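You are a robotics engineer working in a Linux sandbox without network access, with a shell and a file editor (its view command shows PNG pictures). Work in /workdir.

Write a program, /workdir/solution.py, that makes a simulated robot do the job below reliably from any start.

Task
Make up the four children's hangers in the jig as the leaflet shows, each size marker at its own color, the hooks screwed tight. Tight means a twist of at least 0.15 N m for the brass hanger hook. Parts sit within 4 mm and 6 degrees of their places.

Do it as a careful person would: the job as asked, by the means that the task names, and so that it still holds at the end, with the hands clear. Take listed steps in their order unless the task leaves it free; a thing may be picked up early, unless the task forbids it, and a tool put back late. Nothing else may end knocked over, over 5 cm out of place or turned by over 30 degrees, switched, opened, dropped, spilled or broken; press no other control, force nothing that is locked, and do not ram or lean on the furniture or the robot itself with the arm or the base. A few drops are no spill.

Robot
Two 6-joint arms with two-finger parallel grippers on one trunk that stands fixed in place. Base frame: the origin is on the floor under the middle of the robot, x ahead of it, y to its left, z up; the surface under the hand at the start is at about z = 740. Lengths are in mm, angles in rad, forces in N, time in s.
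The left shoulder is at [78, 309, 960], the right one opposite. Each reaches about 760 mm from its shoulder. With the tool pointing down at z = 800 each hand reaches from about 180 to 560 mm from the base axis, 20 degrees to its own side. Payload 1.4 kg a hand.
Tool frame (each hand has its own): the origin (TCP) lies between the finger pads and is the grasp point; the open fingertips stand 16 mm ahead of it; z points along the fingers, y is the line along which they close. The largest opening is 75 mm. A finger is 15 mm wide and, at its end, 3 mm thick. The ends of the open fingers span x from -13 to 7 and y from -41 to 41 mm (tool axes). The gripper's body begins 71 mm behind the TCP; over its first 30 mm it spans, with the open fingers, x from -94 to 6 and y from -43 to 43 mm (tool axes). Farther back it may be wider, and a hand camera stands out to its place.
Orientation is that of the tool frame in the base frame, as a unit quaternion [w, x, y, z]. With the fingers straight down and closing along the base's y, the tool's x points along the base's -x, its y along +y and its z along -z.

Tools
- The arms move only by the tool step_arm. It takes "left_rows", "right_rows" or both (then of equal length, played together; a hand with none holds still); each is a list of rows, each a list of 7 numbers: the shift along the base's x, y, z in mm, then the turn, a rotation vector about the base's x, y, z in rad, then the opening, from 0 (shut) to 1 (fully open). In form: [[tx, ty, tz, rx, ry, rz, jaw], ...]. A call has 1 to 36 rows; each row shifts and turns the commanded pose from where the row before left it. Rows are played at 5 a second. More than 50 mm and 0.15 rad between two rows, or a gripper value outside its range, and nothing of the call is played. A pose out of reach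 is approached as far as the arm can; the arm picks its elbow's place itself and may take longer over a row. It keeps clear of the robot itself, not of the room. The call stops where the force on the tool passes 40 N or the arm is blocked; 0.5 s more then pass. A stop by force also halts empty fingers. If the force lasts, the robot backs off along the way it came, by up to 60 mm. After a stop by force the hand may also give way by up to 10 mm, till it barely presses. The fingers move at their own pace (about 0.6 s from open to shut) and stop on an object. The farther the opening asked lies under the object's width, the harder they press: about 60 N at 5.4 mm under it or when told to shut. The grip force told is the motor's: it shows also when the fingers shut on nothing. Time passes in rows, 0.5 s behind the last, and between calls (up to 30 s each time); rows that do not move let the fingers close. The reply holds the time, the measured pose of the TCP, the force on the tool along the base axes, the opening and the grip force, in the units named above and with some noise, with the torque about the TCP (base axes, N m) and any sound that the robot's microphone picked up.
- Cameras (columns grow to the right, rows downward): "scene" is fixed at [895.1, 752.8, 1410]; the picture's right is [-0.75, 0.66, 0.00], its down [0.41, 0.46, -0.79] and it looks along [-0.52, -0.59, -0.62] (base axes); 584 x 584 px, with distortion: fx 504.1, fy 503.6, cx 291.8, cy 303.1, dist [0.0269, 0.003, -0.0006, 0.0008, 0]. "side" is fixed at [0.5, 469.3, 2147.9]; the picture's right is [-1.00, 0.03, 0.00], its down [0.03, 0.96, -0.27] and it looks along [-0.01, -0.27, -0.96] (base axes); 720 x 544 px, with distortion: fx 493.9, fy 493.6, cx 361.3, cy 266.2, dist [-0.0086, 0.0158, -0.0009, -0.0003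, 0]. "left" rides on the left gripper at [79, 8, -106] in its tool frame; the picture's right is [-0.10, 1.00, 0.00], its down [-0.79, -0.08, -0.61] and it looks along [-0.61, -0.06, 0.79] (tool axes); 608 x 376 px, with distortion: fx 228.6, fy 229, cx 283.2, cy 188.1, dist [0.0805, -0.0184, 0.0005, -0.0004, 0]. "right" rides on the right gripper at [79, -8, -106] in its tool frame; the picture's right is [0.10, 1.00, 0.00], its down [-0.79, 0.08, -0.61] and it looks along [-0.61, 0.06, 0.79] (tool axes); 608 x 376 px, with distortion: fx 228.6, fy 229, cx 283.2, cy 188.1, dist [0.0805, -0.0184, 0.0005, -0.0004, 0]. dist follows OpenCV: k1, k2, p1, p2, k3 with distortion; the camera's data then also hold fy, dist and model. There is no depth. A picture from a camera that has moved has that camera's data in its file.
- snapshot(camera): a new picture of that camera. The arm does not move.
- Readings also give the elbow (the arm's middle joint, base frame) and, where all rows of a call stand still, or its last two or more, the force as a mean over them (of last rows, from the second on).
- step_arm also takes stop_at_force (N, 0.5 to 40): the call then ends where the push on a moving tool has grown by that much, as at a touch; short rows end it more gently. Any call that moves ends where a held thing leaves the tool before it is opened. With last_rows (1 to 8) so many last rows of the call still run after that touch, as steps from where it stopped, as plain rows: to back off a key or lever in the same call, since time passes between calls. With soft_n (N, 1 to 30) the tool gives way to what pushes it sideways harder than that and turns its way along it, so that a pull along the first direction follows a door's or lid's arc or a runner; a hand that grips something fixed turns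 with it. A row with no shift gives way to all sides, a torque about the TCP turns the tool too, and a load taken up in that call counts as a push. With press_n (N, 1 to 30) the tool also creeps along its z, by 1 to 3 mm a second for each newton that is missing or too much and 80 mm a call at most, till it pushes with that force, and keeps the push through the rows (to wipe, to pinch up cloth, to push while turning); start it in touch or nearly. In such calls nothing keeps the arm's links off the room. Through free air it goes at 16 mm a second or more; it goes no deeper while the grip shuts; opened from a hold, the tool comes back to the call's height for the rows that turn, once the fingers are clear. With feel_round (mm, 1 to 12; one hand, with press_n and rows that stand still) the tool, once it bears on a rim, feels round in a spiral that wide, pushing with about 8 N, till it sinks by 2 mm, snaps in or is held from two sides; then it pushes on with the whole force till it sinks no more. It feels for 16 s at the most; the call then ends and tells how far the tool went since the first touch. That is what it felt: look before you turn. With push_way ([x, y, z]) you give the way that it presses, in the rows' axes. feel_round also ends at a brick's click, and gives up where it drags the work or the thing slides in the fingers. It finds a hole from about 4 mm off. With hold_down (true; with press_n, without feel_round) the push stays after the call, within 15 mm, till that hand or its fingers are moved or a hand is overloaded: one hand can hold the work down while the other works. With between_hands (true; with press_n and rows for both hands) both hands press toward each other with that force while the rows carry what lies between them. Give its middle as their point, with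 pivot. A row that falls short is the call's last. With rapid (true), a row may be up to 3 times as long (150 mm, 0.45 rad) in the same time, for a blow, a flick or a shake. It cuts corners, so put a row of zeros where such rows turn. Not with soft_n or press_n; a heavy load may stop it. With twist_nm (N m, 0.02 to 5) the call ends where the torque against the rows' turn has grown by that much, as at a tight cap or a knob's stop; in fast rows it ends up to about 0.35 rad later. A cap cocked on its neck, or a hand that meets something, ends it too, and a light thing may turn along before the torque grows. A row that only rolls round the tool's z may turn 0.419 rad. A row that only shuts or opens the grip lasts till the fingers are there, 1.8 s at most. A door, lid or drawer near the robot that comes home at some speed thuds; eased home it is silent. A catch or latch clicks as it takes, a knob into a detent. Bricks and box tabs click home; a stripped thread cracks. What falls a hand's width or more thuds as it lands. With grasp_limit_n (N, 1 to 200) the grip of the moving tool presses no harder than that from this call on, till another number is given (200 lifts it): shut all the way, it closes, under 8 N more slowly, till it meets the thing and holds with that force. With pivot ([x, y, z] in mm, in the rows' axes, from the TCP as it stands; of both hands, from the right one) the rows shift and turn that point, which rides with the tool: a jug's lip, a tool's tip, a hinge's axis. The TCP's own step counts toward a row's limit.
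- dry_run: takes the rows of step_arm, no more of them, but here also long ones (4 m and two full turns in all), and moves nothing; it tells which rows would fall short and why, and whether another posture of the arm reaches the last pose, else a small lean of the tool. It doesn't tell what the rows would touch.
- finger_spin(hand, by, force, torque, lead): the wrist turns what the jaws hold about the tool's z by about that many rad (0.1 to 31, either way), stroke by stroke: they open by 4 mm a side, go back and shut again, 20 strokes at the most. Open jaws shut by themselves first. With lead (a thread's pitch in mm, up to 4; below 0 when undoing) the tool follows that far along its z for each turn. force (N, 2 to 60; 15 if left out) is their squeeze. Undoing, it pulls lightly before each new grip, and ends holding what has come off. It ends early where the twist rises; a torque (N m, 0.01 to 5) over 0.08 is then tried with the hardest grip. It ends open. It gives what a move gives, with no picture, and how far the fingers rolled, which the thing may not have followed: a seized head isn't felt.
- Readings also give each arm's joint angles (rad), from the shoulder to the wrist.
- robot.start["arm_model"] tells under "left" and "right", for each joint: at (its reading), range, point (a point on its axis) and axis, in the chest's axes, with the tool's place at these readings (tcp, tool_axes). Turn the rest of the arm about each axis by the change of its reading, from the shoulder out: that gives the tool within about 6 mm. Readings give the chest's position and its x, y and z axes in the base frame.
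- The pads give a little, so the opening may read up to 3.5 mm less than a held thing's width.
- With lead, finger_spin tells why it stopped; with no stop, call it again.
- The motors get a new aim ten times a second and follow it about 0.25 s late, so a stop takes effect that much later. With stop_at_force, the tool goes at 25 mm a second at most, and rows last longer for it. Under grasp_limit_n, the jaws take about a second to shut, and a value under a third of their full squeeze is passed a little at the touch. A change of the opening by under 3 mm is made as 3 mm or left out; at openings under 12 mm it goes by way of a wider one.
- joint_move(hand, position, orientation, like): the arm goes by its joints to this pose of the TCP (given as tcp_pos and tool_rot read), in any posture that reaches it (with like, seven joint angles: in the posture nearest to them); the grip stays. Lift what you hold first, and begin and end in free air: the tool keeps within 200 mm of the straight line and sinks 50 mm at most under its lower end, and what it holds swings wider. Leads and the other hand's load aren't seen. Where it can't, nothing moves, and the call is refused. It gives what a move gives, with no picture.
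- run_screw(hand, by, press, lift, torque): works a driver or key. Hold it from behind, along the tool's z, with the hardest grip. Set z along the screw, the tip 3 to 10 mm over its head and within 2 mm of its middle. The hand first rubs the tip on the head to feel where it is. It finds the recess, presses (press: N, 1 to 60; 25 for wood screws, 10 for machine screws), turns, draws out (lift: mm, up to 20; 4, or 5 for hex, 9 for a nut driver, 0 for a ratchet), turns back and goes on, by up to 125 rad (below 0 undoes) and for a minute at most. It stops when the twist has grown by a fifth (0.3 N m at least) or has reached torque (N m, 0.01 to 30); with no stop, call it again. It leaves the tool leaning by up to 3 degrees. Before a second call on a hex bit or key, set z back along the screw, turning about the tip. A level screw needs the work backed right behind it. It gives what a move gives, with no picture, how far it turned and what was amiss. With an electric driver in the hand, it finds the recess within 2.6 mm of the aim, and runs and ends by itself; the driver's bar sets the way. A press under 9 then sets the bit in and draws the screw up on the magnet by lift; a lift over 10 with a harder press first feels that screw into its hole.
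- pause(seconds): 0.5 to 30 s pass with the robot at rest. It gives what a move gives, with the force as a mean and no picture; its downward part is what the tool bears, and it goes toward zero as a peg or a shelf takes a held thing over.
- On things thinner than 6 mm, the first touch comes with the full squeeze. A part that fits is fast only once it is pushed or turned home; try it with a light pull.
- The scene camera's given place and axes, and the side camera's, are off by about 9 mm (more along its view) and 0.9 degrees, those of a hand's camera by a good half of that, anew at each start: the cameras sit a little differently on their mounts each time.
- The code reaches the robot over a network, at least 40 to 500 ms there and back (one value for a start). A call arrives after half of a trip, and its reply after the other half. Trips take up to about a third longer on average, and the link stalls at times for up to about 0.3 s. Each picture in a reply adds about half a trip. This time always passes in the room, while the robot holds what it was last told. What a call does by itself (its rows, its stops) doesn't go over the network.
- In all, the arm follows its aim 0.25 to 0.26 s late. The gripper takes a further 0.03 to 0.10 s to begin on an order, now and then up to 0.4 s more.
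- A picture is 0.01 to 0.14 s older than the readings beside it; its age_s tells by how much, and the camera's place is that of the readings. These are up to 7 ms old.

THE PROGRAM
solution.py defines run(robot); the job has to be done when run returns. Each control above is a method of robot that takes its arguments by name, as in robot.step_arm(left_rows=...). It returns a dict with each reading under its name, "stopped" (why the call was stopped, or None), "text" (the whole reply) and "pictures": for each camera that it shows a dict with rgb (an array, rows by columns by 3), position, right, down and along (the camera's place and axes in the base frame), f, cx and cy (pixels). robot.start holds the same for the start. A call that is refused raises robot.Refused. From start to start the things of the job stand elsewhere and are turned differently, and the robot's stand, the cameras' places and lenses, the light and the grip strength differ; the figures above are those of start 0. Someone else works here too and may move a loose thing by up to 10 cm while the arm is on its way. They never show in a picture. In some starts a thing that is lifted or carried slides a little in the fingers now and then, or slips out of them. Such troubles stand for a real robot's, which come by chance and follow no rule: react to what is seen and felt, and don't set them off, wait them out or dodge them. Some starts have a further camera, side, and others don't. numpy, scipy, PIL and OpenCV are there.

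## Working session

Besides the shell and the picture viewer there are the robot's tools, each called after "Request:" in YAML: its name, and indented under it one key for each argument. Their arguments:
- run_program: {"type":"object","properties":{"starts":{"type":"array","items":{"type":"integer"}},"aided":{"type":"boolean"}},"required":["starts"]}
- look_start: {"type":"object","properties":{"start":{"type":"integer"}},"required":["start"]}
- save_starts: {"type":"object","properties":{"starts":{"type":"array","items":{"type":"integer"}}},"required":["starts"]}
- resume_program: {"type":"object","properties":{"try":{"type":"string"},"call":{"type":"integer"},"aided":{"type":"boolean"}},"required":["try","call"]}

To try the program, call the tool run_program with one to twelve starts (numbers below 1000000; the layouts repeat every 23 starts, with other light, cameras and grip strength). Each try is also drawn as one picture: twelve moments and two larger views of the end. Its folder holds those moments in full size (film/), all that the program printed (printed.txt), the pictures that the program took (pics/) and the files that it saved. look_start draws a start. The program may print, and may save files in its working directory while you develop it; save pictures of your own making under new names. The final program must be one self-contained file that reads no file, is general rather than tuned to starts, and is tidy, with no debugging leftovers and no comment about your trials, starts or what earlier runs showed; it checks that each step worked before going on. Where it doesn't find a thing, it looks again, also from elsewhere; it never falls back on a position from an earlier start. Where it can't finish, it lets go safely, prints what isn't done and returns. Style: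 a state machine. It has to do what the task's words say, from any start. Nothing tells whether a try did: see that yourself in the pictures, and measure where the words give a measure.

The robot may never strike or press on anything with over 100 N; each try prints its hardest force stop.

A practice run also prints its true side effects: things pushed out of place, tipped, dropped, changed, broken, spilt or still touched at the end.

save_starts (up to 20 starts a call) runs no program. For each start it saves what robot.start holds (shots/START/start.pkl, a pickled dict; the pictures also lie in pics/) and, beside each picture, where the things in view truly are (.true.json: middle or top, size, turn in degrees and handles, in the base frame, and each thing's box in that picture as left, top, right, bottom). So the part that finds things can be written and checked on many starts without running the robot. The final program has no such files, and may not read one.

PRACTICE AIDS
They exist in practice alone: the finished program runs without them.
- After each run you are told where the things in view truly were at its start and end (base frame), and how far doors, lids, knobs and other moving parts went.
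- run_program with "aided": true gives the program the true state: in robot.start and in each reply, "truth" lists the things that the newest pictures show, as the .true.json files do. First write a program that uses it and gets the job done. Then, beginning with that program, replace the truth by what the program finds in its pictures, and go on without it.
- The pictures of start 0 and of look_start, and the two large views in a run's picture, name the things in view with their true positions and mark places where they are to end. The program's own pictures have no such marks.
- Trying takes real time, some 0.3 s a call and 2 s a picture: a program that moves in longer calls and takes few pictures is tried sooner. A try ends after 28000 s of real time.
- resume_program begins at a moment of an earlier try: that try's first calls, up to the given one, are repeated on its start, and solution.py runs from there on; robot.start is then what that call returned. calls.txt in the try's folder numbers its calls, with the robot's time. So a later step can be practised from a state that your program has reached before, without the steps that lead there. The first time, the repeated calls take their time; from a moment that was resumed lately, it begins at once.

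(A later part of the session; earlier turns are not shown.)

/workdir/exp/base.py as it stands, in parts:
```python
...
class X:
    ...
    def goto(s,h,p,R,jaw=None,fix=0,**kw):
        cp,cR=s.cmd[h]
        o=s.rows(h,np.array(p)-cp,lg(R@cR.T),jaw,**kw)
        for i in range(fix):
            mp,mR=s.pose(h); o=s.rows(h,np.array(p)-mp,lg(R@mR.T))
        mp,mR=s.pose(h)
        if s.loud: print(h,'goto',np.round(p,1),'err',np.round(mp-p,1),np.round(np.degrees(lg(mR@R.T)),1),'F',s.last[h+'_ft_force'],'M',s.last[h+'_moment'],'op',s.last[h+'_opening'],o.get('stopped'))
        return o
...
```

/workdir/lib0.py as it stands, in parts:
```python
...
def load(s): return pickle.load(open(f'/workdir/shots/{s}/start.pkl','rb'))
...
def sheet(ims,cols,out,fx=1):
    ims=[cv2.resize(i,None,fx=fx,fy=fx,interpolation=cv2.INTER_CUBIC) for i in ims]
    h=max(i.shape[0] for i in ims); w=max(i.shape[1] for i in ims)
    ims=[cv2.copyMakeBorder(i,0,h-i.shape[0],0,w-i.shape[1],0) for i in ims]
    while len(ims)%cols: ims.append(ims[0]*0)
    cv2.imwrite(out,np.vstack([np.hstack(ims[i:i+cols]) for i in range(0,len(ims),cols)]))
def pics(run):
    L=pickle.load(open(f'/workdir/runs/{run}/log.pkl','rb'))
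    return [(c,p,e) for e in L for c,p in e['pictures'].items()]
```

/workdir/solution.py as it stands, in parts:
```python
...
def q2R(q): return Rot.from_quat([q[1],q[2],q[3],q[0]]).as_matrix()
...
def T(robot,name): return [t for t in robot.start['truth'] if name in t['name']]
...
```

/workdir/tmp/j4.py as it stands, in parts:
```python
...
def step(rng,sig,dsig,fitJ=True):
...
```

Request:
run_program:
  starts: [18,6,8]
  aided: true

```text
start 18: the program ran to its end; ended at 165 s after 142 calls; force stops 0; side effects: none; picture: runs/006_start18/film.png
truly, at the start (base frame, mm): hanger jig middle [453.0, 272.0, 771.0], turned 95.0 degrees; hanger body middle [447.0, 604.0, 795.0], turned -9.0 degrees; cedar ring middle [400.0, -159.0, 752.0], turned -177.0 degrees; pink size marker middle [410.0, -59.0, 756.0], turned 74.0 degrees; hanger body middle [441.0, 565.0, 795.0], turned -9.0 degrees; cedar ring middle [339.0, -20.0, 752.0], turned 94.0 degrees; yellow size marker middle [285.0, 68.0, 752.0], turned 11.0 degrees; hanger body middle [434.0, 525.0, 795.0], turned -9.0 degrees; cedar ring middle [344.0, -86.0, 752.0], turned 94.0 degrees; green size marker middle [469.0, -197.0, 750.0], turned -175.0 degrees; hanger body middle [428.0, 486.0, 795.0], turned -9.0 degrees; cedar ring middle [337.0, -149.0, 752.0], turned 161.0 degrees; blue size marker middle [407.0, -15.0, 756.0], turned -86.0 degrees; brass hanger hook middle [472.0, 56.0, 788.0], turned 4.0 degrees; brass hanger hook middle [477.0, -9.0, 788.0], turned 4.0 degrees; brass hanger hook middle [482.0, -75.0, 788.0], turned 4.0 degrees
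truly, at the end (base frame, mm): hanger jig middle [453.0, 272.0, 771.0], turned 95.0 degrees; hanger body middle [447.0, 604.0, 795.0], turned -9.0 degrees; cedar ring middle [400.0, -159.0, 752.0], turned -177.0 degrees; pink size marker middle [410.0, -59.0, 756.0], turned 74.0 degrees; hanger body middle [441.0, 565.0, 795.0], turned -9.0 degrees; cedar ring middle [339.0, -20.0, 752.0], turned 94.0 degrees; yellow size marker middle [285.0, 68.0, 752.0], turned 11.0 degrees; hanger body middle [434.0, 525.0, 795.0], turned -9.0 degrees; cedar ring middle [344.0, -86.0, 752.0], turned 94.0 degrees; green size marker middle [469.0, -197.0, 750.0], turned -175.0 degrees; hanger body middle [428.0, 486.0, 795.0], turned -9.0 degrees; cedar ring middle [337.0, -149.0, 752.0], turned 161.0 degrees; blue size marker middle [407.0, -15.0, 756.0], turned -86.0 degrees; brass hanger hook middle [472.0, 56.0, 788.0], turned 4.0 degrees; brass hanger hook middle [477.0, -9.0, 788.0], turned 4.0 degrees; brass hanger hook middle [482.0, -75.0, 788.0], turned 4.0 degrees
SHORT

start 6: the program ran to its end; ended at 125 s after 142 calls; force stops 0; side effects: none; picture: runs/006_start6/film.png
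truly, at the start (base frame, mm): hanger jig middle [508.0, 220.0, 771.0], turned -90.0 degrees; hanger body middle [529.0, 552.0, 795.0], turned 10.0 degrees; cedar ring middle [428.0, 44.0, 751.0], turned 30.0 degrees; pink size marker middle [498.0, -128.0, 756.0], turned -90.0 degrees; hanger body middle [537.0, 513.0, 795.0], turned 10.0 degrees; cedar ring middle [450.0, -117.0, 752.0], turned 57.0 degrees; yellow size marker middle [524.0, 39.0, 756.0], turned 35.0 degrees; hanger body middle [544.0, 474.0, 795.0], turned 10.0 degrees; cedar ring middle [379.0, -145.0, 749.0], turned 100.0 degrees; green size marker middle [496.0, -174.0, 756.0], turned 32.0 degrees; hanger body middle [551.0, 434.0, 795.0], turned 10.0 degrees; cedar ring middle [387.0, -33.0, 751.0], turned -155.0 degrees; blue size marker middle [505.0, -31.0, 756.0], turned 137.0 degrees; brass hanger hook middle [617.0, 56.0, 745.0], turned -150.0 degrees; brass hanger hook middle [677.0, -36.0, 745.0], turned 176.0 degrees; brass hanger hook middle [547.0, -128.0, 753.0], turned -58.0 degrees
truly, at the end (base frame, mm): hanger jig middle [508.0, 220.0, 771.0], turned -90.0 degrees; hanger body middle [529.0, 552.0, 795.0], turned 10.0 degrees; cedar ring middle [428.0, 44.0, 751.0], turned 30.0 degrees; pink size marker middle [498.0, -128.0, 756.0], turned -90.0 degrees; hanger body middle [537.0, 513.0, 795.0], turned 10.0 degrees; cedar ring middle [450.0, -117.0, 752.0], turned 57.0 degrees; yellow size marker middle [524.0, 39.0, 756.0], turned 35.0 degrees; hanger body middle [544.0, 474.0, 795.0], turned 10.0 degrees; cedar ring middle [379.0, -145.0, 749.0], turned 100.0 degrees; green size marker middle [496.0, -174.0, 756.0], turned 32.0 degrees; hanger body middle [551.0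, 434.0, 795.0], turned 10.0 degrees; cedar ring middle [387.0, -33.0, 751.0], turned -155.0 degrees; blue size marker middle [505.0, -31.0, 756.0], turned 137.0 degrees; brass hanger hook middle [617.0, 56.0, 745.0], turned -150.0 degrees; brass hanger hook middle [677.0, -36.0, 745.0], turned 176.0 degrees; brass hanger hook middle [547.0, -128.0, 753.0], turned -58.0 degrees

start 8: the program ran to its end; ended at 161 s after 142 calls; force stops 0; side effects: none; picture: runs/006_start8/film.png
truly, at the start (base frame, mm): hanger jig middle [419.0, 209.0, 771.0], turned 10.0 degrees; hanger body middle [502.0, 524.0, 795.0], turned 5.0 degrees; cedar ring middle [336.0, -26.0, 752.0], turned 25.0 degrees; pink size marker middle [430.0, -106.0, 756.0], turned 64.0 degrees; hanger body middle [506.0, 484.0, 795.0], turned 5.0 degrees; cedar ring middle [366.0, -74.0, 752.0], turned 99.0 degrees; yellow size marker middle [415.0, 55.0, 750.0], turned -176.0 degrees; hanger body middle [509.0, 444.0, 795.0], turned 5.0 degrees; cedar ring middle [358.0, -129.0, 752.0], turned -177.0 degrees; green size marker middle [479.0, -248.0, 750.0], turned 16.0 degrees; hanger body middle [513.0, 404.0, 795.0], turned 5.0 degrees; cedar ring middle [395.0, -234.0, 752.0], turned 40.0 degrees; blue size marker middle [434.0, -64.0, 756.0], turned -81.0 degrees; brass hanger hook middle [627.0, 19.0, 745.0], turned 172.0 degrees; brass hanger hook middle [520.0, -33.0, 750.0], turned -63.0 degrees; brass hanger hook middle [481.0, -101.0, 753.0], turned 98.0 degrees
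truly, at the end (base frame, mm): hanger jig middle [419.0, 209.0, 771.0], turned 10.0 degrees; hanger body middle [502.0, 524.0, 795.0], turned 5.0 degrees; cedar ring middle [336.0, -26.0, 752.0], turned 25.0 degrees; pink size marker middle [430.0, -106.0, 756.0], turned 64.0 degrees; hanger body middle [506.0, 484.0, 795.0], turned 5.0 degrees; cedar ring middle [366.0, -74.0, 752.0], turned 99.0 degrees; yellow size marker middle [415.0, 55.0, 750.0], turned -176.0 degrees; hanger body middle [509.0, 444.0, 795.0], turned 5.0 degrees; cedar ring middle [358.0, -129.0, 752.0], turned -177.0 degrees; green size marker middle [479.0, -248.0, 750.0], turned 16.0 degrees; hanger body middle [513.0, 404.0, 795.0], turned 5.0 degrees; cedar ring middle [395.0, -234.0, 752.0], turned 40.0 degrees; blue size marker middle [434.0, -64.0, 756.0], turned -81.0 degrees; brass hanger hook middle [627.0, 19.0, 745.0], turned 172.0 degrees; brass hanger hook middle [520.0, -33.0, 750.0], turned -63.0 degrees; brass hanger hook middle [481.0, -101.0, 753.0], turned 98.0 degrees
```

```bash
cd /workdir && python3 -c "
from lib0 import *
P=[p for p in pics('006_start6') if p[2].get('tag')=='finger']
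print([p[1]['age_s'] for p in P])
g=lambda im:(255*(im/255.)**.6).astype(np.uint8)
sheet([g(P[i][1]['rgb'][130:376,60:560,::-1]) for i in (0,7,3,10,5,12)],2,'tmp/a.png',1.9)
"
```

```text
[0.024, 0.036, 0.047, 0.048, 0.025, 0.026, 0.028, 0.04, 0.051, 0.052, 0.029, 0.041, 0.052, 0.04]
```

View /workdir/tmp/a.png

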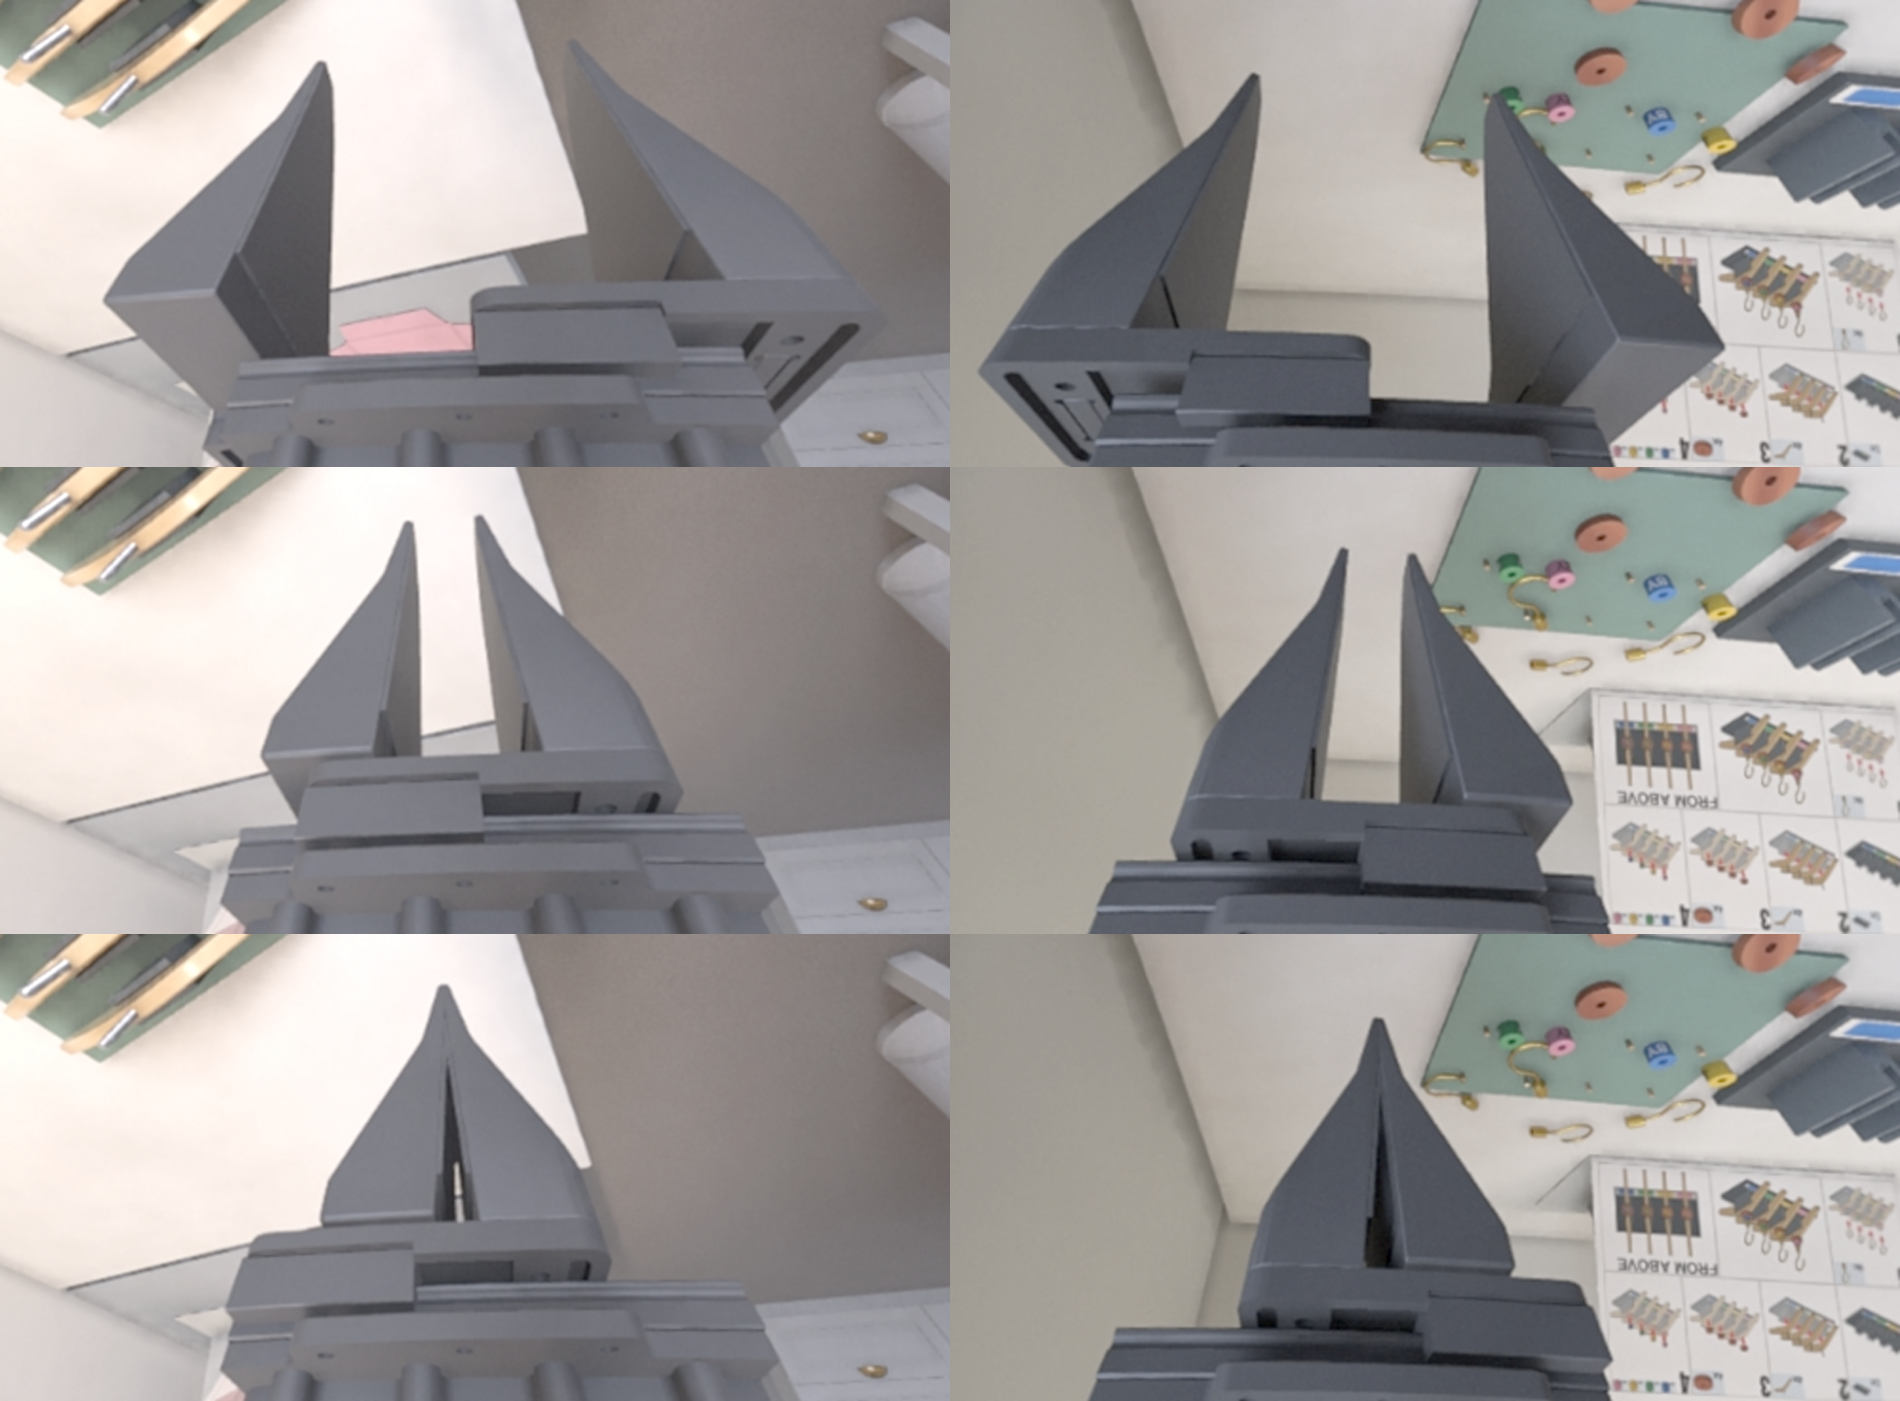

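```bash
cd /workdir && cat > src/a_geom.py <<'EOF'
import itertools
import math

import cv2
import numpy as np
from scipy import ndimage
from scipy.spatial import ConvexHull
from scipy.spatial.transform import Rotation

# ======================================================================================
# Geometry. Lengths in mm, angles in rad; a pose is a 4 x 4 matrix.
# ======================================================================================

DEG = math.pi / 180
EX, EY, EZ = np.eye(3)
TABLE = 740.0
HANDS = ("left", "right")
SIDE = {"left": 1.0, "right": -1.0}


def norm(v):
    return float(np.linalg.norm(v))


def unit(v):
    v = np.asarray(v, float)
    return v / np.maximum(np.linalg.norm(v, axis=-1, keepdims=True), 1e-12)


def wrap(angle, period=2 * math.pi):
    return (angle + period / 2) % period - period / 2


def turn(vector):
    """Rotation matrix of a rotation vector."""
    x, y, z = vector
    angle = math.sqrt(x * x + y * y + z * z)
    cross = np.array([[0.0, -z, y], [z, 0.0, -x], [-y, x, 0.0]])
    if angle < 1e-9:
        return np.eye(3) + cross
    return np.eye(3) + math.sin(angle) / angle * cross + (1 - math.cos(angle)) / angle ** 2 * cross @ cross


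def turn_vector(matrix):
    return Rotation.from_matrix(matrix).as_rotvec()


def turn_between(a, b):
    """The smallest rotation that takes direction a to direction b."""
    a, b = unit(a), unit(b)
    axis = np.cross(a, b)
    if norm(axis) < 1e-9:
        axis = np.cross(a, EX if abs(a[0]) < 0.9 else EY)
    return turn(unit(axis) * math.acos(np.clip(a @ b, -1, 1)))


def pose(position=(0, 0, 0), rotation=None):
    result = np.eye(4)
    result[:3, 3] = position
    if rotation is not None:
        result[:3, :3] = rotation
    return result


def flat_pose(x, y, z, yaw):
    return pose((x, y, z), turn(EZ * yaw))


def inverse(frame):
    return pose(-frame[:3, :3].T @ frame[:3, 3], frame[:3, :3].T)


def apply(frame, points):
    return np.asarray(points, float) @ frame[:3, :3].T + frame[:3, 3]


def nudge(frame, step):
    """The frame shifted (step[:3]) and turned (step[3:]) in its own axes."""
    return frame @ pose(step[:3], turn(step[3:]))


def difference(a, b):
    """The step for which nudge(a, step) is b."""
    relative = inverse(a) @ b
    return np.r_[relative[:3, 3], turn_vector(relative[:3, :3])]


def shifted(frame, shift):
    return pose(frame[:3, 3] + shift, frame[:3, :3])


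def turned_about(frame, point, rotation):
    return pose(point + rotation @ (frame[:3, 3] - point), rotation @ frame[:3, :3])


def heading(direction):
    return math.atan2(direction[1], direction[0])


def level(angle):
    return np.array([math.cos(angle), math.sin(angle), 0.0])


def tilt_of(frame):
    return math.acos(np.clip(frame[2, 2], -1, 1))


def tool_axes(yaw, pitch=0.0, roll=0.0):
    """Fingers down and the camera looking along yaw; pitch swings the fingers that way too."""
    return turn(EZ * yaw) @ turn(-EY * pitch) @ turn(EX * roll) @ np.diag([-1.0, 1.0, -1.0])


# ======================================================================================
# Arm kinematics
# ======================================================================================

JOINT_LOW = np.array([-2.583, -1.535, 0.42, -1.535, 0.035, -2.059])
JOINT_HIGH = np.array([3.019, 2.059, 3.054, 1.535, 3.106, 2.059])
JOINT_HOME = np.array([0, 0, math.pi / 2, 0, math.pi / 2, 0])
JOINT_POINTS = np.array([[0, 0, 0], [20, 0, 0], [20, 0, 264], [265, 0, 324], [339, 0, 324], [339, 0, 324.0]])
TOOL_AT_HOME = pose((505.3, 0, 280), np.array([[0, 0, 1], [0, 1, 0], [-1, 0, 0.0]]))
UPPER_ARM, FOREARM, FOREARM_BEND = 264.0, math.hypot(245, 60), math.atan2(60, 245)
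WRIST_LINK, WRIST_IN_TOOL = 74.0, np.array([-44, 0, -166.3])


def arm_base(hand):
    return np.array([60, 300 * SIDE[hand], 960.0])


def forward(hand, joints):
    """The tool's pose, and a point on and the direction of each joint's axis."""
    side = SIDE[hand]
    frame, points, axes = pose(arm_base(hand)), [], []
    for point, axis, angle in zip(JOINT_POINTS, (-side * EZ, EY, EY, EY, side * EZ, -side * EX), joints - JOINT_HOME):
        points.append(apply(frame, point))
        axes.append(frame[:3, :3] @ axis)
        rotation = turn(axis * angle)
        frame = frame @ pose(point - rotation @ point, rotation)
    return frame @ TOOL_AT_HOME, np.array(points), np.array(axes)


def backward(hand, tool):
    """Joint angles for a pose of the tool (elbow up), or None where it is too far."""
    side = SIDE[hand]
    wx, wy, wz = apply(tool, WRIST_IN_TOOL) - arm_base(hand)
    swing = math.atan2(wy, wx)
    out, across = level(swing), level(swing + math.pi / 2)
    fingers = tool[:3, 2]
    pitch = math.atan2(-fingers[2], fingers @ out)
    far = math.hypot(wx, wy) - JOINT_POINTS[1, 0] - WRIST_LINK * math.cos(pitch)
    high = wz + WRIST_LINK * math.sin(pitch)
    span = math.hypot(far, high)
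    if not 60 < span < UPPER_ARM + FOREARM - 0.5:
        return None
    shoulder = math.atan2(far, high) - math.acos((UPPER_ARM ** 2 + span ** 2 - FOREARM ** 2) / (2 * UPPER_ARM * span))
    elbow = math.pi / 2 + FOREARM_BEND - math.acos((UPPER_ARM ** 2 + FOREARM ** 2 - span ** 2) / (2 * UPPER_ARM * FOREARM))
    up = out * math.sin(pitch) + EZ * math.cos(pitch)
    sideways = math.asin(max(-1.0, min(1.0, fingers @ across)))
    beside = across * math.cos(sideways) - (out * math.cos(pitch) - EZ * math.sin(pitch)) * math.sin(sideways)
    roll = math.atan2(tool[:3, 1] @ up, tool[:3, 1] @ beside)
    return JOINT_HOME + [-side * swing, shoulder, elbow, pitch - shoulder - elbow, side * sideways, -side * roll]


def joint_room(joints):
    """How far the joint nearest to its end is from it; below zero where there is no posture."""
    return -1.0 if joints is None else float(min((joints - JOINT_LOW).min(), (JOINT_HIGH - joints).min()))


def gravity_torques(hand, joints):
    """Rough torques of the arm's own weight about its joints, N m."""
    tool, points, axes = forward(hand, joints)
    weights = np.array([0, 12, 10, 4, 4, 6.0])
    centres = np.array([points[0], points[1:3].mean(0), points[2:4].mean(0), points[3:5].mean(0), points[4],
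                        apply(tool, (-35, 0, -90))])
    levers = np.array([weights[i:] @ (centres[i:] - points[i]) for i in range(6)])
    return (levers[:, 0] * axes[:, 1] - levers[:, 1] * axes[:, 0]) / 1000
EOF
cat > src/b_shape.py <<'EOF'


# ======================================================================================
# Shapes: unions of convex pieces, each with a tint that sets it off from what is behind it
# ======================================================================================

TINTS = {"any": (0, 0, 0), "dark": (-1, -1, -1), "light": (1, 1, 1), "mat": (-1, 0.6, 0), "wood": (1, 0, -1),
         "cedar": (1, -1, 0), "brass": (0.5, 0.5, -1), "pink": (0.7, -1, 0.3), "yellow": (0.5, 0.5, -1),
         "green": (-0.6, 1, -0.4), "blue": (-1, 0, 1), "steel": (0, 0, 0)}


class Marks:
    """Points on edges: where they are, which way the edge runs, which way is outward, the inner side's tint."""

    def __init__(self, table):
        self.table = table
        self.at, self.along, self.out, self.tint = (table[:, i:i + 3] for i in (0, 3, 6, 9))

    def __len__(self):
        return len(self.table)

    def __getitem__(self, which):
        return Marks(self.table[which])

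    @staticmethod
    def of(at, along, out, tint):
        return Marks(np.hstack(np.broadcast_arrays(at, along, out, unit(TINTS[tint]))))

    @staticmethod
    def join(many):
        return Marks(np.vstack([np.zeros((0, 12))] + [marks.table for marks in many]))

    @staticmethod
    def line(a, b, out, tint, spacing=4.0):
        a, b = np.array(a, float), np.array(b, float)
        count = max(1, round(norm(b - a) / spacing))
        return Marks.of(a + np.outer((np.arange(count) + 0.5) / count, b - a), unit(b - a), np.array(out, float), tint)

    @staticmethod
    def rectangle(x0, x1, y0, y1, z, tint, spacing=4.0, inset=0.0):
        return Marks.join([Marks.line((x0 + inset, y0, z), (x1 - inset, y0, z), -EY, tint, spacing),
                           Marks.line((x0 + inset, y1, z), (x1 - inset, y1, z), EY, tint, spacing),
                           Marks.line((x0, y0 + inset, z), (x0, y1 - inset, z), -EX, tint, spacing),
                           Marks.line((x1, y0 + inset, z), (x1, y1 - inset, z), EX, tint, spacing)])

    @staticmethod
    def circle(radius, z, tint, count, outward=1.0):
        rim = np.array([level(angle) for angle in np.arange(count) * 2 * math.pi / count])
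        return Marks.of(rim * radius + EZ * z, np.cross(EZ, rim), rim * outward, tint)

    def moved(self, frame):
        rotation = frame[:3, :3].T
        return Marks(np.hstack([apply(frame, self.at), self.along @ rotation, self.out @ rotation, self.tint]))


class Piece:
    """A convex solid."""

    def __init__(self, corners, tint, spacing=4.0):
        hull = ConvexHull(np.asarray(corners, float))
        self.corners, self.tint = hull.points[hull.vertices], tint
        self.planes = np.unique(hull.equations.round(6), axis=0)
        self.centre = (self.corners.min(0) + self.corners.max(0)) / 2
        self.radius = np.linalg.norm(self.corners - self.centre, axis=1).max()
        marks, sides = [], []
        for face, (corner_ids, neighbours) in enumerate(zip(hull.simplices, hull.neighbors)):
            for k, other in enumerate(neighbours):
                pair = hull.equations[[face, other]]
                if other > face and pair[0, :3] @ pair[1, :3] < 0.9999:
                    a, b = hull.points[np.delete(corner_ids, k)]
                    marks.append(Marks.line(a, b, unit(pair[:, :3].sum(0)), tint, spacing))
                    sides += [pair] * len(marks[-1])
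        self.marks, self.sides = Marks.join(marks), np.array(sides)

    def outline(self, eye):
        facing = self.sides @ np.r_[eye, 1.0] > 0
        return self.marks[facing[:, 0] != facing[:, 1]]

    def entry(self, eye, rays):
        """How far along each ray the solid begins; infinite for rays that pass it."""
        result = np.full(len(rays), np.inf)
        offset = self.centre - eye
        near = offset @ offset - (rays @ offset) ** 2 < self.radius ** 2
        if near.any():
            slope = rays[near] @ self.planes[:, :3].T
            reach = -(self.planes @ np.r_[eye, 1.0] + 0.1) / np.where(np.abs(slope) < 1e-9, 1e-9, slope)
            first = np.where(slope < 0, reach, -np.inf).max(1)
            last = np.where(slope >= 0, reach, np.inf).min(1)
            result[near] = np.where((first < last) & (last > 0), first, np.inf)
        return result


def box(x0, x1, y0, y1, z0, z1, tint, spacing=4.0):
    return Piece(list(itertools.product((x0, x1), (y0, y1), (z0, z1))), tint, spacing)


def lathe(profile, tint, spacing=2.0, sides=24):
    """A solid of revolution about z from (radius, height) pairs."""
    return Piece([level(k * 2 * math.pi / sides) * radius + EZ * z for radius, z in profile for k in range(sides)], tint, spacing)


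def slab(outline, thickness, tint):
    """An outline in the x-z plane, given a thickness along y."""
    return Piece([(x, y, z) for x, z in outline for y in (-thickness / 2, thickness / 2)], tint)


class Shape:
    def __init__(self, pieces, drawn=()):
        self.pieces, self.drawn = list(pieces), Marks.join(drawn)
        self.corners = np.vstack([piece.corners for piece in self.pieces])

    def entry(self, eye, rays, tint=None):
        return np.min([np.full(len(rays), np.inf)] + [piece.entry(eye, rays) for piece in self.pieces if tint in (None, piece.tint)], 0)

    def hides(self, eye, points, slack=0.8):
        return self.entry(eye, unit(points - eye)) < np.linalg.norm(points - eye, axis=1) - slack

    def edges(self, eye):
        """The outline and the drawn edges as they show from this point, all in the shape's frame."""
        found = [self.drawn]
        for tint in dict.fromkeys(piece.tint for piece in self.pieces):
            marks = Marks.join([piece.outline(eye) for piece in self.pieces if piece.tint == tint])
            aside = unit(np.cross(marks.along, marks.at - eye))
            marks.out[:] = aside * np.sign((aside * marks.out).sum(1))[:, None]
            found.append(marks[np.isinf(self.entry(eye, unit(marks.at + 0.6 * marks.out - eye), tint))])
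        marks = Marks.join(found)
        return marks[~self.hides(eye, marks.at)]
EOF
cat > src/d_pic.py <<'EOF'


# ======================================================================================
# Pictures and edge fitting
# ======================================================================================

class Picture:
    """A camera's picture with its lens. `camera` is the pose (right, down, along) believed to be true."""

    def __init__(self, data):
        self.rgb = np.asarray(data["rgb"])
        self.height, self.width = self.rgb.shape[:2]
        self.focal = np.array([data["f"], data.get("fy", data["f"])], float)
        self.middle = np.array([data["cx"], data["cy"]], float)
        self.lens = np.array(data.get("dist", np.zeros(5)), float)
        u, _, vt = np.linalg.svd(np.array([data["right"], data["down"], data["along"]], float).T)
        self.told = pose(data["position"], u @ vt)
        self.camera = self.told.copy()
        self.smooth = cv2.GaussianBlur(self.rgb.astype(np.float32), (0, 0), 0.6)
        self.blind = np.zeros((self.height, self.width), bool)

    @property
    def eye(self):
        return self.camera[:3, 3]

    def pixels(self, local):
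        """Pixels of points given in the camera's frame."""
        depth = np.maximum(local[..., 2], 1e-3)
        x, y = np.clip(local[..., 0] / depth, -4, 4), np.clip(local[..., 1] / depth, -4, 4)
        k1, k2, p1, p2, k3 = self.lens
        r2 = np.minimum(x * x + y * y, 2.6)
        gain = 1 + r2 * (k1 + r2 * (k2 + r2 * k3))
        bent = [x * gain + 2 * p1 * x * y + p2 * (r2 + 2 * x * x), y * gain + p1 * (r2 + 2 * y * y) + 2 * p2 * x * y]
        return np.stack(bent, -1) * self.focal + self.middle

    def project(self, points):
        return self.pixels(apply(inverse(self.camera), points))

    def rays(self, pixels):
        pixels = np.asarray(pixels, float).reshape(-1, 2)
        local = np.c_[(pixels - self.middle) / self.focal, np.ones(len(pixels))]
        for _ in range(8):
            local[:, :2] += (pixels - self.pixels(local)) / self.focal * 0.9
        return unit(local @ self.camera[:3, :3].T)

    def on_level(self, pixels, z):
        rays = self.rays(pixels)
        return self.eye + rays * ((z - self.eye[2]) / np.minimum(rays[:, 2], -1e-3))[:, None]

    def shows(self, pixels, border=3):
        inside = ((pixels > border) & (pixels < np.array([self.width, self.height]) - 1 - border)).all(-1)
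        index = np.clip(np.round(pixels).astype(int), 0, [self.width - 1, self.height - 1])
        return inside & ~self.blind[index[..., 1], index[..., 0]]

    @staticmethod
    def sample(image, pixels, mode=cv2.INTER_LINEAR):
        grid = np.atleast_3d(pixels.T).T.astype(np.float32)
        values = cv2.remap(image, grid[..., 0], grid[..., 1], mode, borderMode=cv2.BORDER_REPLICATE)
        return values.reshape(pixels.shape[:-1] + image.shape[2:])

    def cover(self, shape, relative, grow=0):
        """The pixels that a shape takes up; relative is its pose in the camera's frame."""
        mask = np.zeros((self.height, self.width), np.uint8)
        for piece in shape.pieces:
            local = apply(relative, np.vstack([piece.corners, piece.marks.at[::2]]))
            if local[:, 2].min() > 5:
                cv2.fillConvexPoly(mask, cv2.convexHull(np.round(self.pixels(local) * 8).astype(np.int32)), 1, shift=3)
        if grow:
            mask = cv2.dilate(mask, cv2.getStructuringElement(cv2.MORPH_ELLIPSE, (2 * grow + 1,) * 2))
        return mask > 0

    def normals(self, marks):
        """Pixels of marks given in the camera's frame, and the outward normals of their edges there."""
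        pixels = self.pixels(marks.at)
        along = unit(self.pixels(marks.at + 0.3 * marks.along) - pixels)
        normals = np.c_[-along[:, 1], along[:, 0]]
        outward = ((self.pixels(marks.at + 0.3 * marks.out) - pixels) * normals).sum(1)
        return pixels, normals * np.where(outward < 0, -1, 1)[:, None]

    def find_edges(self, marks, span):
        """Seek each mark's edge within span pixels. Gives the edge's pixels, its normals and a weight from 0 to 1."""
        pixels, normals = self.normals(marks)
        steps = np.arange(-span - 1, span + 1.01, 0.5)
        grid = pixels[:, None] + normals[:, None] * steps[None, :, None]
        along = np.c_[-normals[:, 1], normals[:, 0]][:, None]
        colours = sum(self.sample(self.smooth, grid + k * along, cv2.INTER_CUBIC) for k in (-0.8, 0, 0.8)) / 3
        drop = colours[:, :-2] - colours[:, 2:]
        strength = np.linalg.norm(drop, axis=2)
        agrees = np.where(marks.tint.any(1)[:, None], (drop * marks.tint[:, None]).sum(2) / (strength + 1e-6), 1.0)
        inner = strength[:, 1:-1]
        peaks = (inner >= strength[:, :-2]) & (inner > strength[:, 2:])
        fitting = np.clip(agrees[:, 1:-1] / 0.15 + 0.3, 0, 1)
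        merit = peaks * fitting * np.sqrt(inner) * np.exp(-0.5 * (steps[2:-2] / (0.7 * span)) ** 2)
        rows, best = np.arange(len(marks)), merit.argmax(1)
        a, b, c = (strength[rows, best + k] for k in range(3))
        offset = np.clip(steps[best + 2] + 0.25 * (a - c) / np.minimum(a - 2 * b + c, -1e-6), -span, span)
        weight = (merit.max(1) > 0) * fitting[rows, best] * np.clip((b - 3) / 14, 0, 1)
        return pixels + normals * offset[:, None], normals, weight

    def misfit(self, local, found, normals):
        """Distances in pixels of points (camera frame) from their edges, and the gradients of these distances."""
        pixels = self.pixels(local)
        slopes = [((self.pixels(local + 0.01 * axis) - pixels) * normals).sum(1) / 0.01 for axis in np.eye(3)]
        return ((pixels - found) * normals).sum(1), np.stack(slopes, 1)


def robust(errors, span):
    return 1 / (1 + (errors / (0.25 * span + 0.1)) ** 2) ** 2
EOF
cat > build.sh <<'EOF'
#!/bin/bash
# usage: build.sh [extra files...]  -> solution.py
cd /workdir && cat src/*.py "$@" > solution.py && python3 -m py_compile solution.py
EOF
chmod +x build.sh
cat > tmp/f0.py <<'EOF'
import sys; sys.path[:0]=['/workdir','/workdir/exp']
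from lib0 import *; from base import q2R
exec(''.join(open(f).read() for f in sorted(glob.glob('/workdir/src/[a-d]_*.py'))))
np.set_printoptions(suppress=True,precision=2,linewidth=200)
if __name__=='__main__':
    for h in HANDS:
        M=[]
        for s in range(23):
            d=load(s); p=Picture(d['pictures'][h]); M.append(inverse(pose(d[h+'_tcp_pos'],q2R(d[h+'_tool_rot'])))@p.told)
        M=np.array(M); print(h,M.mean(0)[:3]*[1000,1000,1000,1],M.std(0)[:3,3])
    p=Picture(load(6)['pictures']['left']); p.camera=inverse(pose(load(6)['left_tcp_pos'],q2R(load(6)['left_tool_rot'])))@p.told
    def tri(a,b,dy):
        r=p.rays(np.array([a,b])/1.9+[60,130]); A=np.zeros((3,3));B=np.zeros(3)
        for d,o in zip(r,(p.eye-[0,dy,0],p.eye)): Q=np.eye(3)-np.outer(d,d); A+=Q;B+=Q@o
        return np.linalg.solve(A,B)
    for n,a,b,dy in(('tip',(322,62),(441,51),-37.5),('kink',(298,115),(421,102),-37.5),('sh',(125,262),(330,248),-37.5),('base',(104,298),(323,285),-37.5),('bin',(218,291),(436,280),-37.5),('tipR',(573,41),(446,51),37.5),('shR',(800,212),(582,240),37.5),('baseR',(885,313),(610,322),37.5)): print(n,tri(a,b,dy))
    for h in HANDS:
        q=np.array([.3,.4,1.2,1.1,1.3,.5]); print(backward(h,forward(h,q)[0])-q,gravity_torques(h,q))
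EOF
python3 tmp/f0.py
python3 -c "
from lib0 import *
P=[p for p in pics('006_start18') if p[2].get('tag')=='hook']; Q=[p for p in pics('006_start6') if p[2].get('tag')=='hook'];R=[p for p in pics('006_start18') if p[2].get('tag')=='rack']
sheet([x[1]['rgb'][:240,140:460,::-1] for x in (P[1],P[6],Q[2],Q[7],R[2],R[9])],3,'tmp/a.png',2)
"
```

```text
left [[ -97.51 -786.98 -609.22   79.54]
 [ 995.23  -77.2   -59.57    8.17]
 [  -0.15 -612.13  790.76 -107.31]] [0.16 0.2  0.21]
right [[  97.32 -787.11 -609.09   80.28]
 [ 995.25   77.08   59.41   -8.55]
 [   0.19 -611.98  790.87 -107.18]] [0.15 0.15 0.2 ]
tip [11.19  6.99 10.47]
kink [ 1.97 -0.09 -3.25]
sh [ 13.04 -15.34 -59.29]
base [ 12.51 -15.45 -65.89]
bin [ 11.89   3.74 -65.92]
tipR [12.51  8.52  7.8 ]
shR [  9.71  30.36 -56.55]
baseR [ 10.16  29.98 -72.97]
[-0.  0.  0.  0.  0. -0.] [ 0.    8.29  5.21  0.52  0.13 -0.02]
[-0.  0.  0.  0.  0. -0.] [ 0.    8.29  5.21  0.52  0.13 -0.02]
```

View /workdir/tmp/a.png

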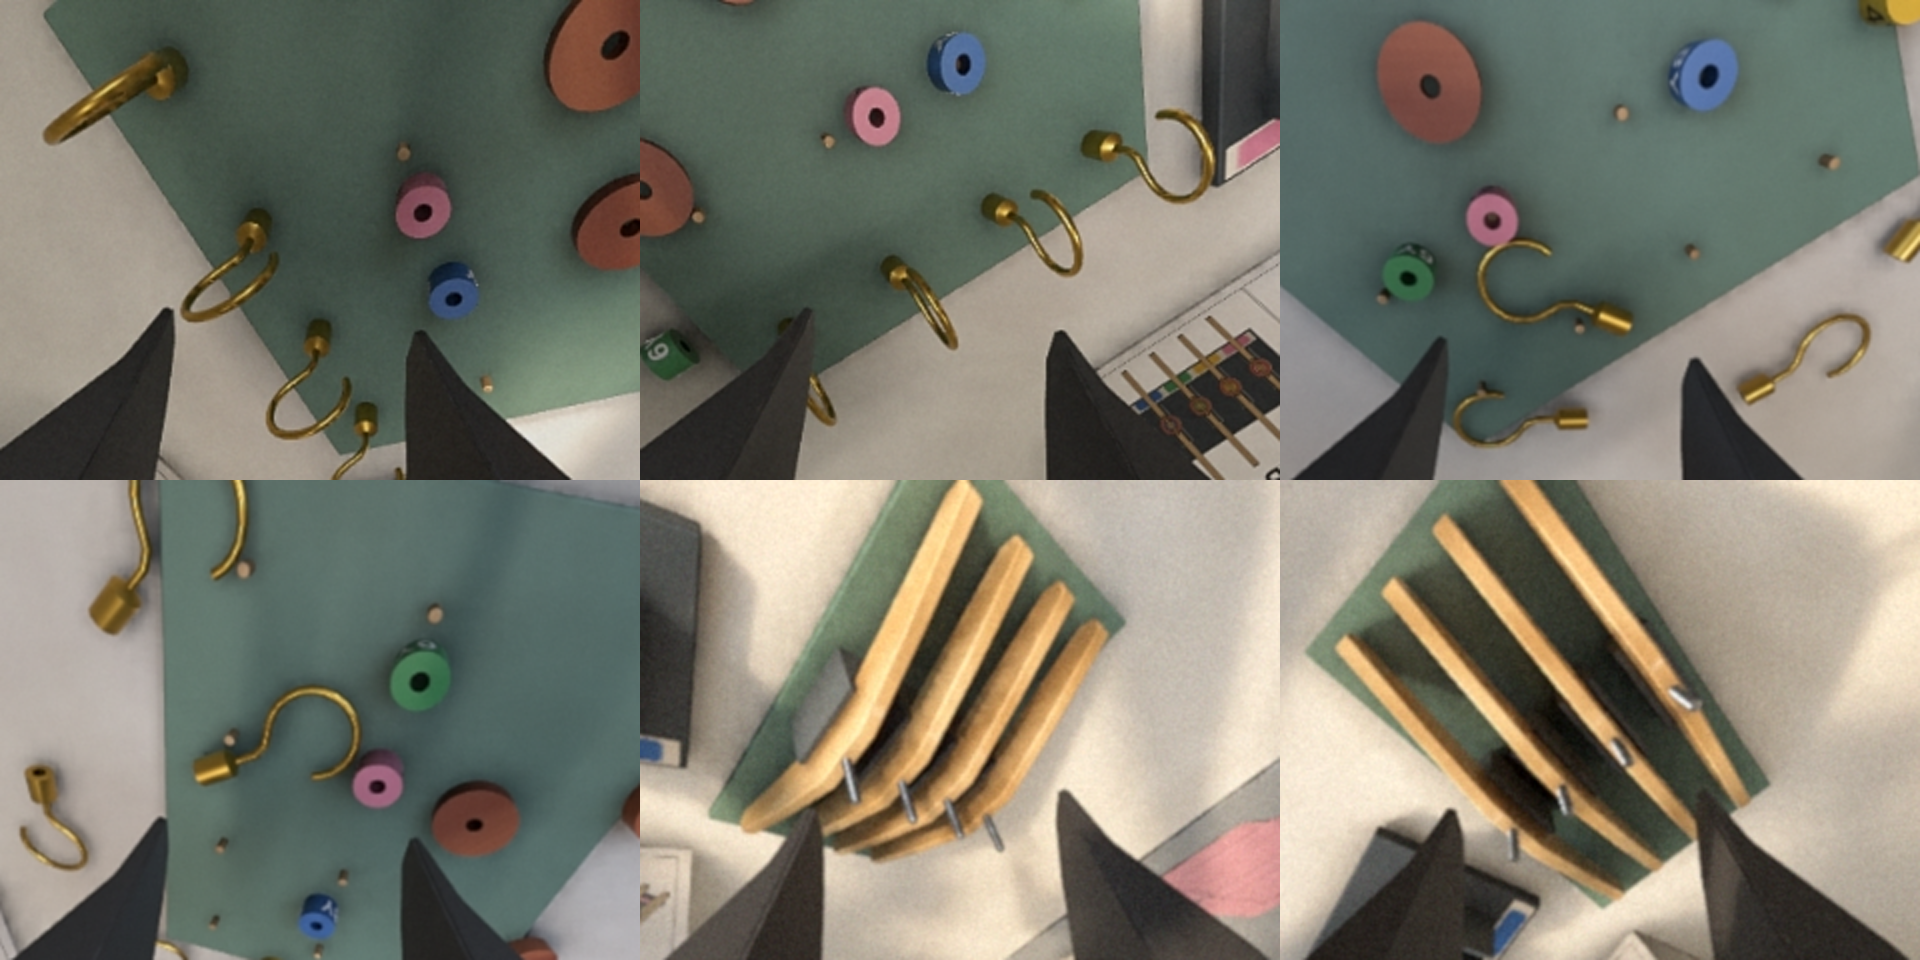

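```bash
cd /workdir && cat > tmp/f1.py <<'EOF'
from f0 import *
from scipy.spatial import cKDTree
MOUNT={'left':pose((79.54,8.17,-107.31),np.array([[-97.51,-786.98,-609.22],[995.23,-77.2,-59.57],[-0.15,-612.13,790.76]])/1000),'right':pose((80.28,-8.55,-107.18),np.array([[97.32,-787.11,-609.09],[995.25,77.08,59.41],[0.19,-611.98,790.87]])/1000)}
for h in MOUNT: u,_,vt=np.linalg.svd(MOUNT[h][:3,:3]); MOUNT[h][:3,:3]=u@vt
F=dict(f0=4,b0=-4,o0=2,f1=6,b1=-9,o1=3,f2=7,b2=-20,o2=7,z2=-3,f3=7,b3=-45,o3=14,i3=1,f4=7,b4=-65,o4=22,z4=-54,i4=3,i0=0,i2=0,z0=16,ob=1.)
def finger(F,sg):
    S=[(F['z0'],F['f0'],F['b0'],F['i0'],F['o0']),(12,F['f1'],F['b1'],F['i0'],F['o1']),(F['z2'],F['f2'],F['b2'],F['i2'],F['o2']),(-28,F['f3'],F['b3'],F['i3'],F['o3']),(F['z4'],F['f4'],F['b4'],F['i4'],F['o4'])]
    sec=[[(x,y*sg,z) for x in(f,b) for y in(i,o)] for z,f,b,i,o in S]
    return Shape([Piece(a+b,'dark',2.) for a,b in zip(sec,sec[1:])])
def marks(sh,eye,op):
    out=[]
    for sg,s in zip((-1,1),sh):
        m=s.edges(eye-[0,sg*op/2,0]).moved(pose((0,sg*op/2,0))); out.append(m[m.at[:,2]>-48])
    return Marks.join(out)
def score(p,M,Ds):
    g=cv2.GaussianBlur(np.log(p.smooth.mean(2)+20),(0,0),1.5); px,n=p.normals(M)
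    q=p.pixels(M.at[None]+Ds[:,None]); v=p.sample(g,q+n*1.5)-p.sample(g,q-n*1.5)
    return np.clip(v,-.3,.3).mean(1)
sets=[]
for s in range(23):
    d=load(s)
    for h in HANDS:
        P=[(Picture(d['pictures'][h]),75.)]
        if s in(18,6,8):
            L=pickle.load(open(f'runs/006_start{s}/log.pkl','rb'))
            for a,e in zip(L,L[1:]):
                if h in e['pictures'] and (e.get('tag')=='finger' or len(P)<14 and len(P)>7): P.append((Picture(e['pictures'][h]),a[h+'_opening']))
        sets.append(dict(s=s,h=h,P=P,M=MOUNT[h].copy()))
sh=[finger(F,g) for g in(-1,1)]
G=np.array(list(itertools.product(*[np.arange(-10,10.1,1.5)]*3)))
for S in sets:
    sc=0
    for p,op in S['P'][:4]: sc=sc+score(p,marks(sh,S['M'][:3,3],op).moved(inverse(S['M']))[::3],G)
    S['M']=nudge(S['M'],np.r_[-G[sc.argmax()],0,0,0])
keys=[k for k in F if k not in('z0','ob')]; F0=dict(F)
sig=np.array([3.]*3+[.35*DEG]*3)
for span in(5,4,4,3,3,3,2,2,2,2):
    sh=[finger(F,g) for g in(-1,1)]; dsh=[[finger(dict(F,**{k:F[k]+.02}),g) for g in(-1,1)] for k in keys]
    allm=lambda sh:[Marks.join([p.marks for p in s.pieces]) for s in sh]
    base=allm(sh); ders=[]
    for d in dsh:
        dm=allm(d); ders.append([(b.at[cKDTree(np.c_[b.at,np.abs(b.along)]).query(np.c_[a.at,np.abs(a.along)])[1]]-a.at)/.02 for a,b in zip(base,dm)])
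    ders=np.concatenate([np.array([d[i] for d in ders]) for i in(0,1)],1); ders[np.linalg.norm(ders,axis=2)>3]=0
    tree=cKDTree(np.vstack([base[0].at-[0,50,0],base[1].at+[0,50,0]]))
    H=np.eye(len(keys))/9; b=np.array([F[k]-F0[k] for k in keys])/9; back=[]; rs=[]
    for S in sets:
        A=[];B=[];R=[];W=[]
        for p,op in S['P']:
            m=marks(sh,S['M'][:3,3],op); l=m.moved(inverse(S['M'])); ok=p.shows(p.pixels(l.at)); m=m[ok]; l=l[ok]
            f,n,w=p.find_edges(l,span); r,g=p.misfit(l.at,f,n); idx=tree.query(m.at+np.outer(np.where(m.at[:,1]<0,-1,1),[0,50-op/2,0]))[1]
            A.append(np.c_[-g,np.cross(g,l.at)]); B.append(((ders[:,idx]@S['M'][:3,:3])*g).sum(2).T); R.append(r); W.append(w*robust(r,span)/.5**2/4/len(S['P'])**.5)
        A,B,R,W=map(np.concatenate,(A,B,R,W)); S['q']=(np.median(np.abs(R)),W.mean()*len(S['P'])**.5); rs.append(S['q'])
        Ai=np.linalg.inv(A.T@(A*W[:,None])+np.diag(1/sig**2)); AB=A.T@(B*W[:,None]); ga=A.T@(W*R)+difference(MOUNT[S['h']],S['M'])/sig**2
        H+=B.T@(B*W[:,None])-AB.T@Ai@AB; b+=B.T@(W*R)-AB.T@Ai@ga; back.append((S,Ai,AB,ga))
    d=-np.linalg.solve(H,b)
    for k,x in zip(keys,d): F[k]+=x
    for S,Ai,AB,ga in back: S['M']=nudge(S['M'],-Ai@(ga+AB@d))
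print(np.mean(rs,0),{k:round(float(v),1) for k,v in F.items()})
for h in HANDS:
    E=np.array([np.r_[S['M'][:3,3]-MOUNT[h][:3,3],difference(MOUNT[h],S['M'])[3:]/DEG] for S in sets if S['h']==h]); print(h,E.mean(0),E.std(0),np.abs(E).max(0))
for S in sets:
    if S['s'] in(2,10,13,6,8,18): print(S['s'],S['h'],S['M'][:3,3]-MOUNT[S['h']][:3,3],difference(MOUNT[S['h']],S['M'])[3:]/DEG,np.array(S['q']))
def draw(p,px,fx=3):
    im=cv2.resize(p.rgb[:,:,::-1],None,fx=fx,fy=fx,interpolation=cv2.INTER_CUBIC)
    for u in px: cv2.circle(im,tuple(np.round(((u+.5)*fx-.5)*16).astype(int)),14,(0,0,255),-1,shift=4)
    return im
ims=[]
for si,pi in((12,1),(13,4),(36,0),(37,6)):
    S=sets[si]; p,op=S['P'][pi]; ims.append(draw(p,p.pixels(marks(sh,S['M'][:3,3],op).moved(inverse(S['M'])).at))[420:900,350:1350])
sheet(ims,2,'tmp/a.png',.9)
EOF
time python3 tmp/f1.py
```

```text
[0.22 0.6 ] {'f0': 3.3, 'b0': -4.5, 'o0': 2.9, 'f1': 7.0, 'b1': -9.1, 'o1': 2.6, 'f2': 2.3, 'b2': -17.7, 'o2': 8.1, 'z2': -1.7, 'f3': 7.6, 'b3': -40.8, 'o3': 11.9, 'i3': 1.6, 'f4': 6.7, 'b4': -65.3, 'o4': 23.7, 'z4': -52.9, 'i4': 3.5, 'i0': 0.8, 'i2': 0.1, 'z0': 16.0, 'ob': 1.0}
left [-0.14 -0.31 -0.71 -0.06  0.05  0.08] [3.53 3.78 3.8  0.19 0.13 0.25] [7.63 7.34 9.03 0.48 0.3  0.55]
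right [ 0.07  0.21 -0.34 -0.02  0.06 -0.09] [4.04 2.54 4.37 0.18 0.14 0.24] [7.77 6.01 9.82 0.41 0.33 0.56]
2 left [-1.02 -1.79 -2.63] [-0.02  0.1   0.15] [0.19 0.63]
2 right [ 5.43 -6.01  1.64] [ 0.01 -0.26 -0.14] [0.19 0.66]
6 left [-3.24 -6.62  1.39] [-0.48 -0.16 -0.24] [0.24 0.56]
6 right [ 4.08 -0.84  3.66] [0.13 0.27 0.07] [0.24 0.57]
8 left [-2.89  2.9   0.39] [0.36 0.12 0.23] [0.23 0.58]
8 right [ 4.66 -2.3  -6.8 ] [ 0.14  0.25 -0.01] [0.2 0.6]
10 left [-2.93 -2.92  3.12] [-0.13 -0.03  0.29] [0.2  0.63]
10 right [-4.31  2.56  3.94] [ 0.22  0.04 -0.41] [0.19 0.63]
13 left [ 0.77 -1.35  9.03] [0.1  0.15 0.55] [0.21 0.57]
13 right [-0.26  2.05 -7.05] [-0.23  0.08  0.21] [0.14 0.72]
18 left [-0.06 -2.99 -2.42] [-0.15 -0.05 -0.54] [0.26 0.56]
18 right [-1.9  -1.68 -3.3 ] [ 0.08  0.16 -0.18] [0.25 0.55]
real	0m9.673s
user	0m12.684s
sys	0m1.092s
```

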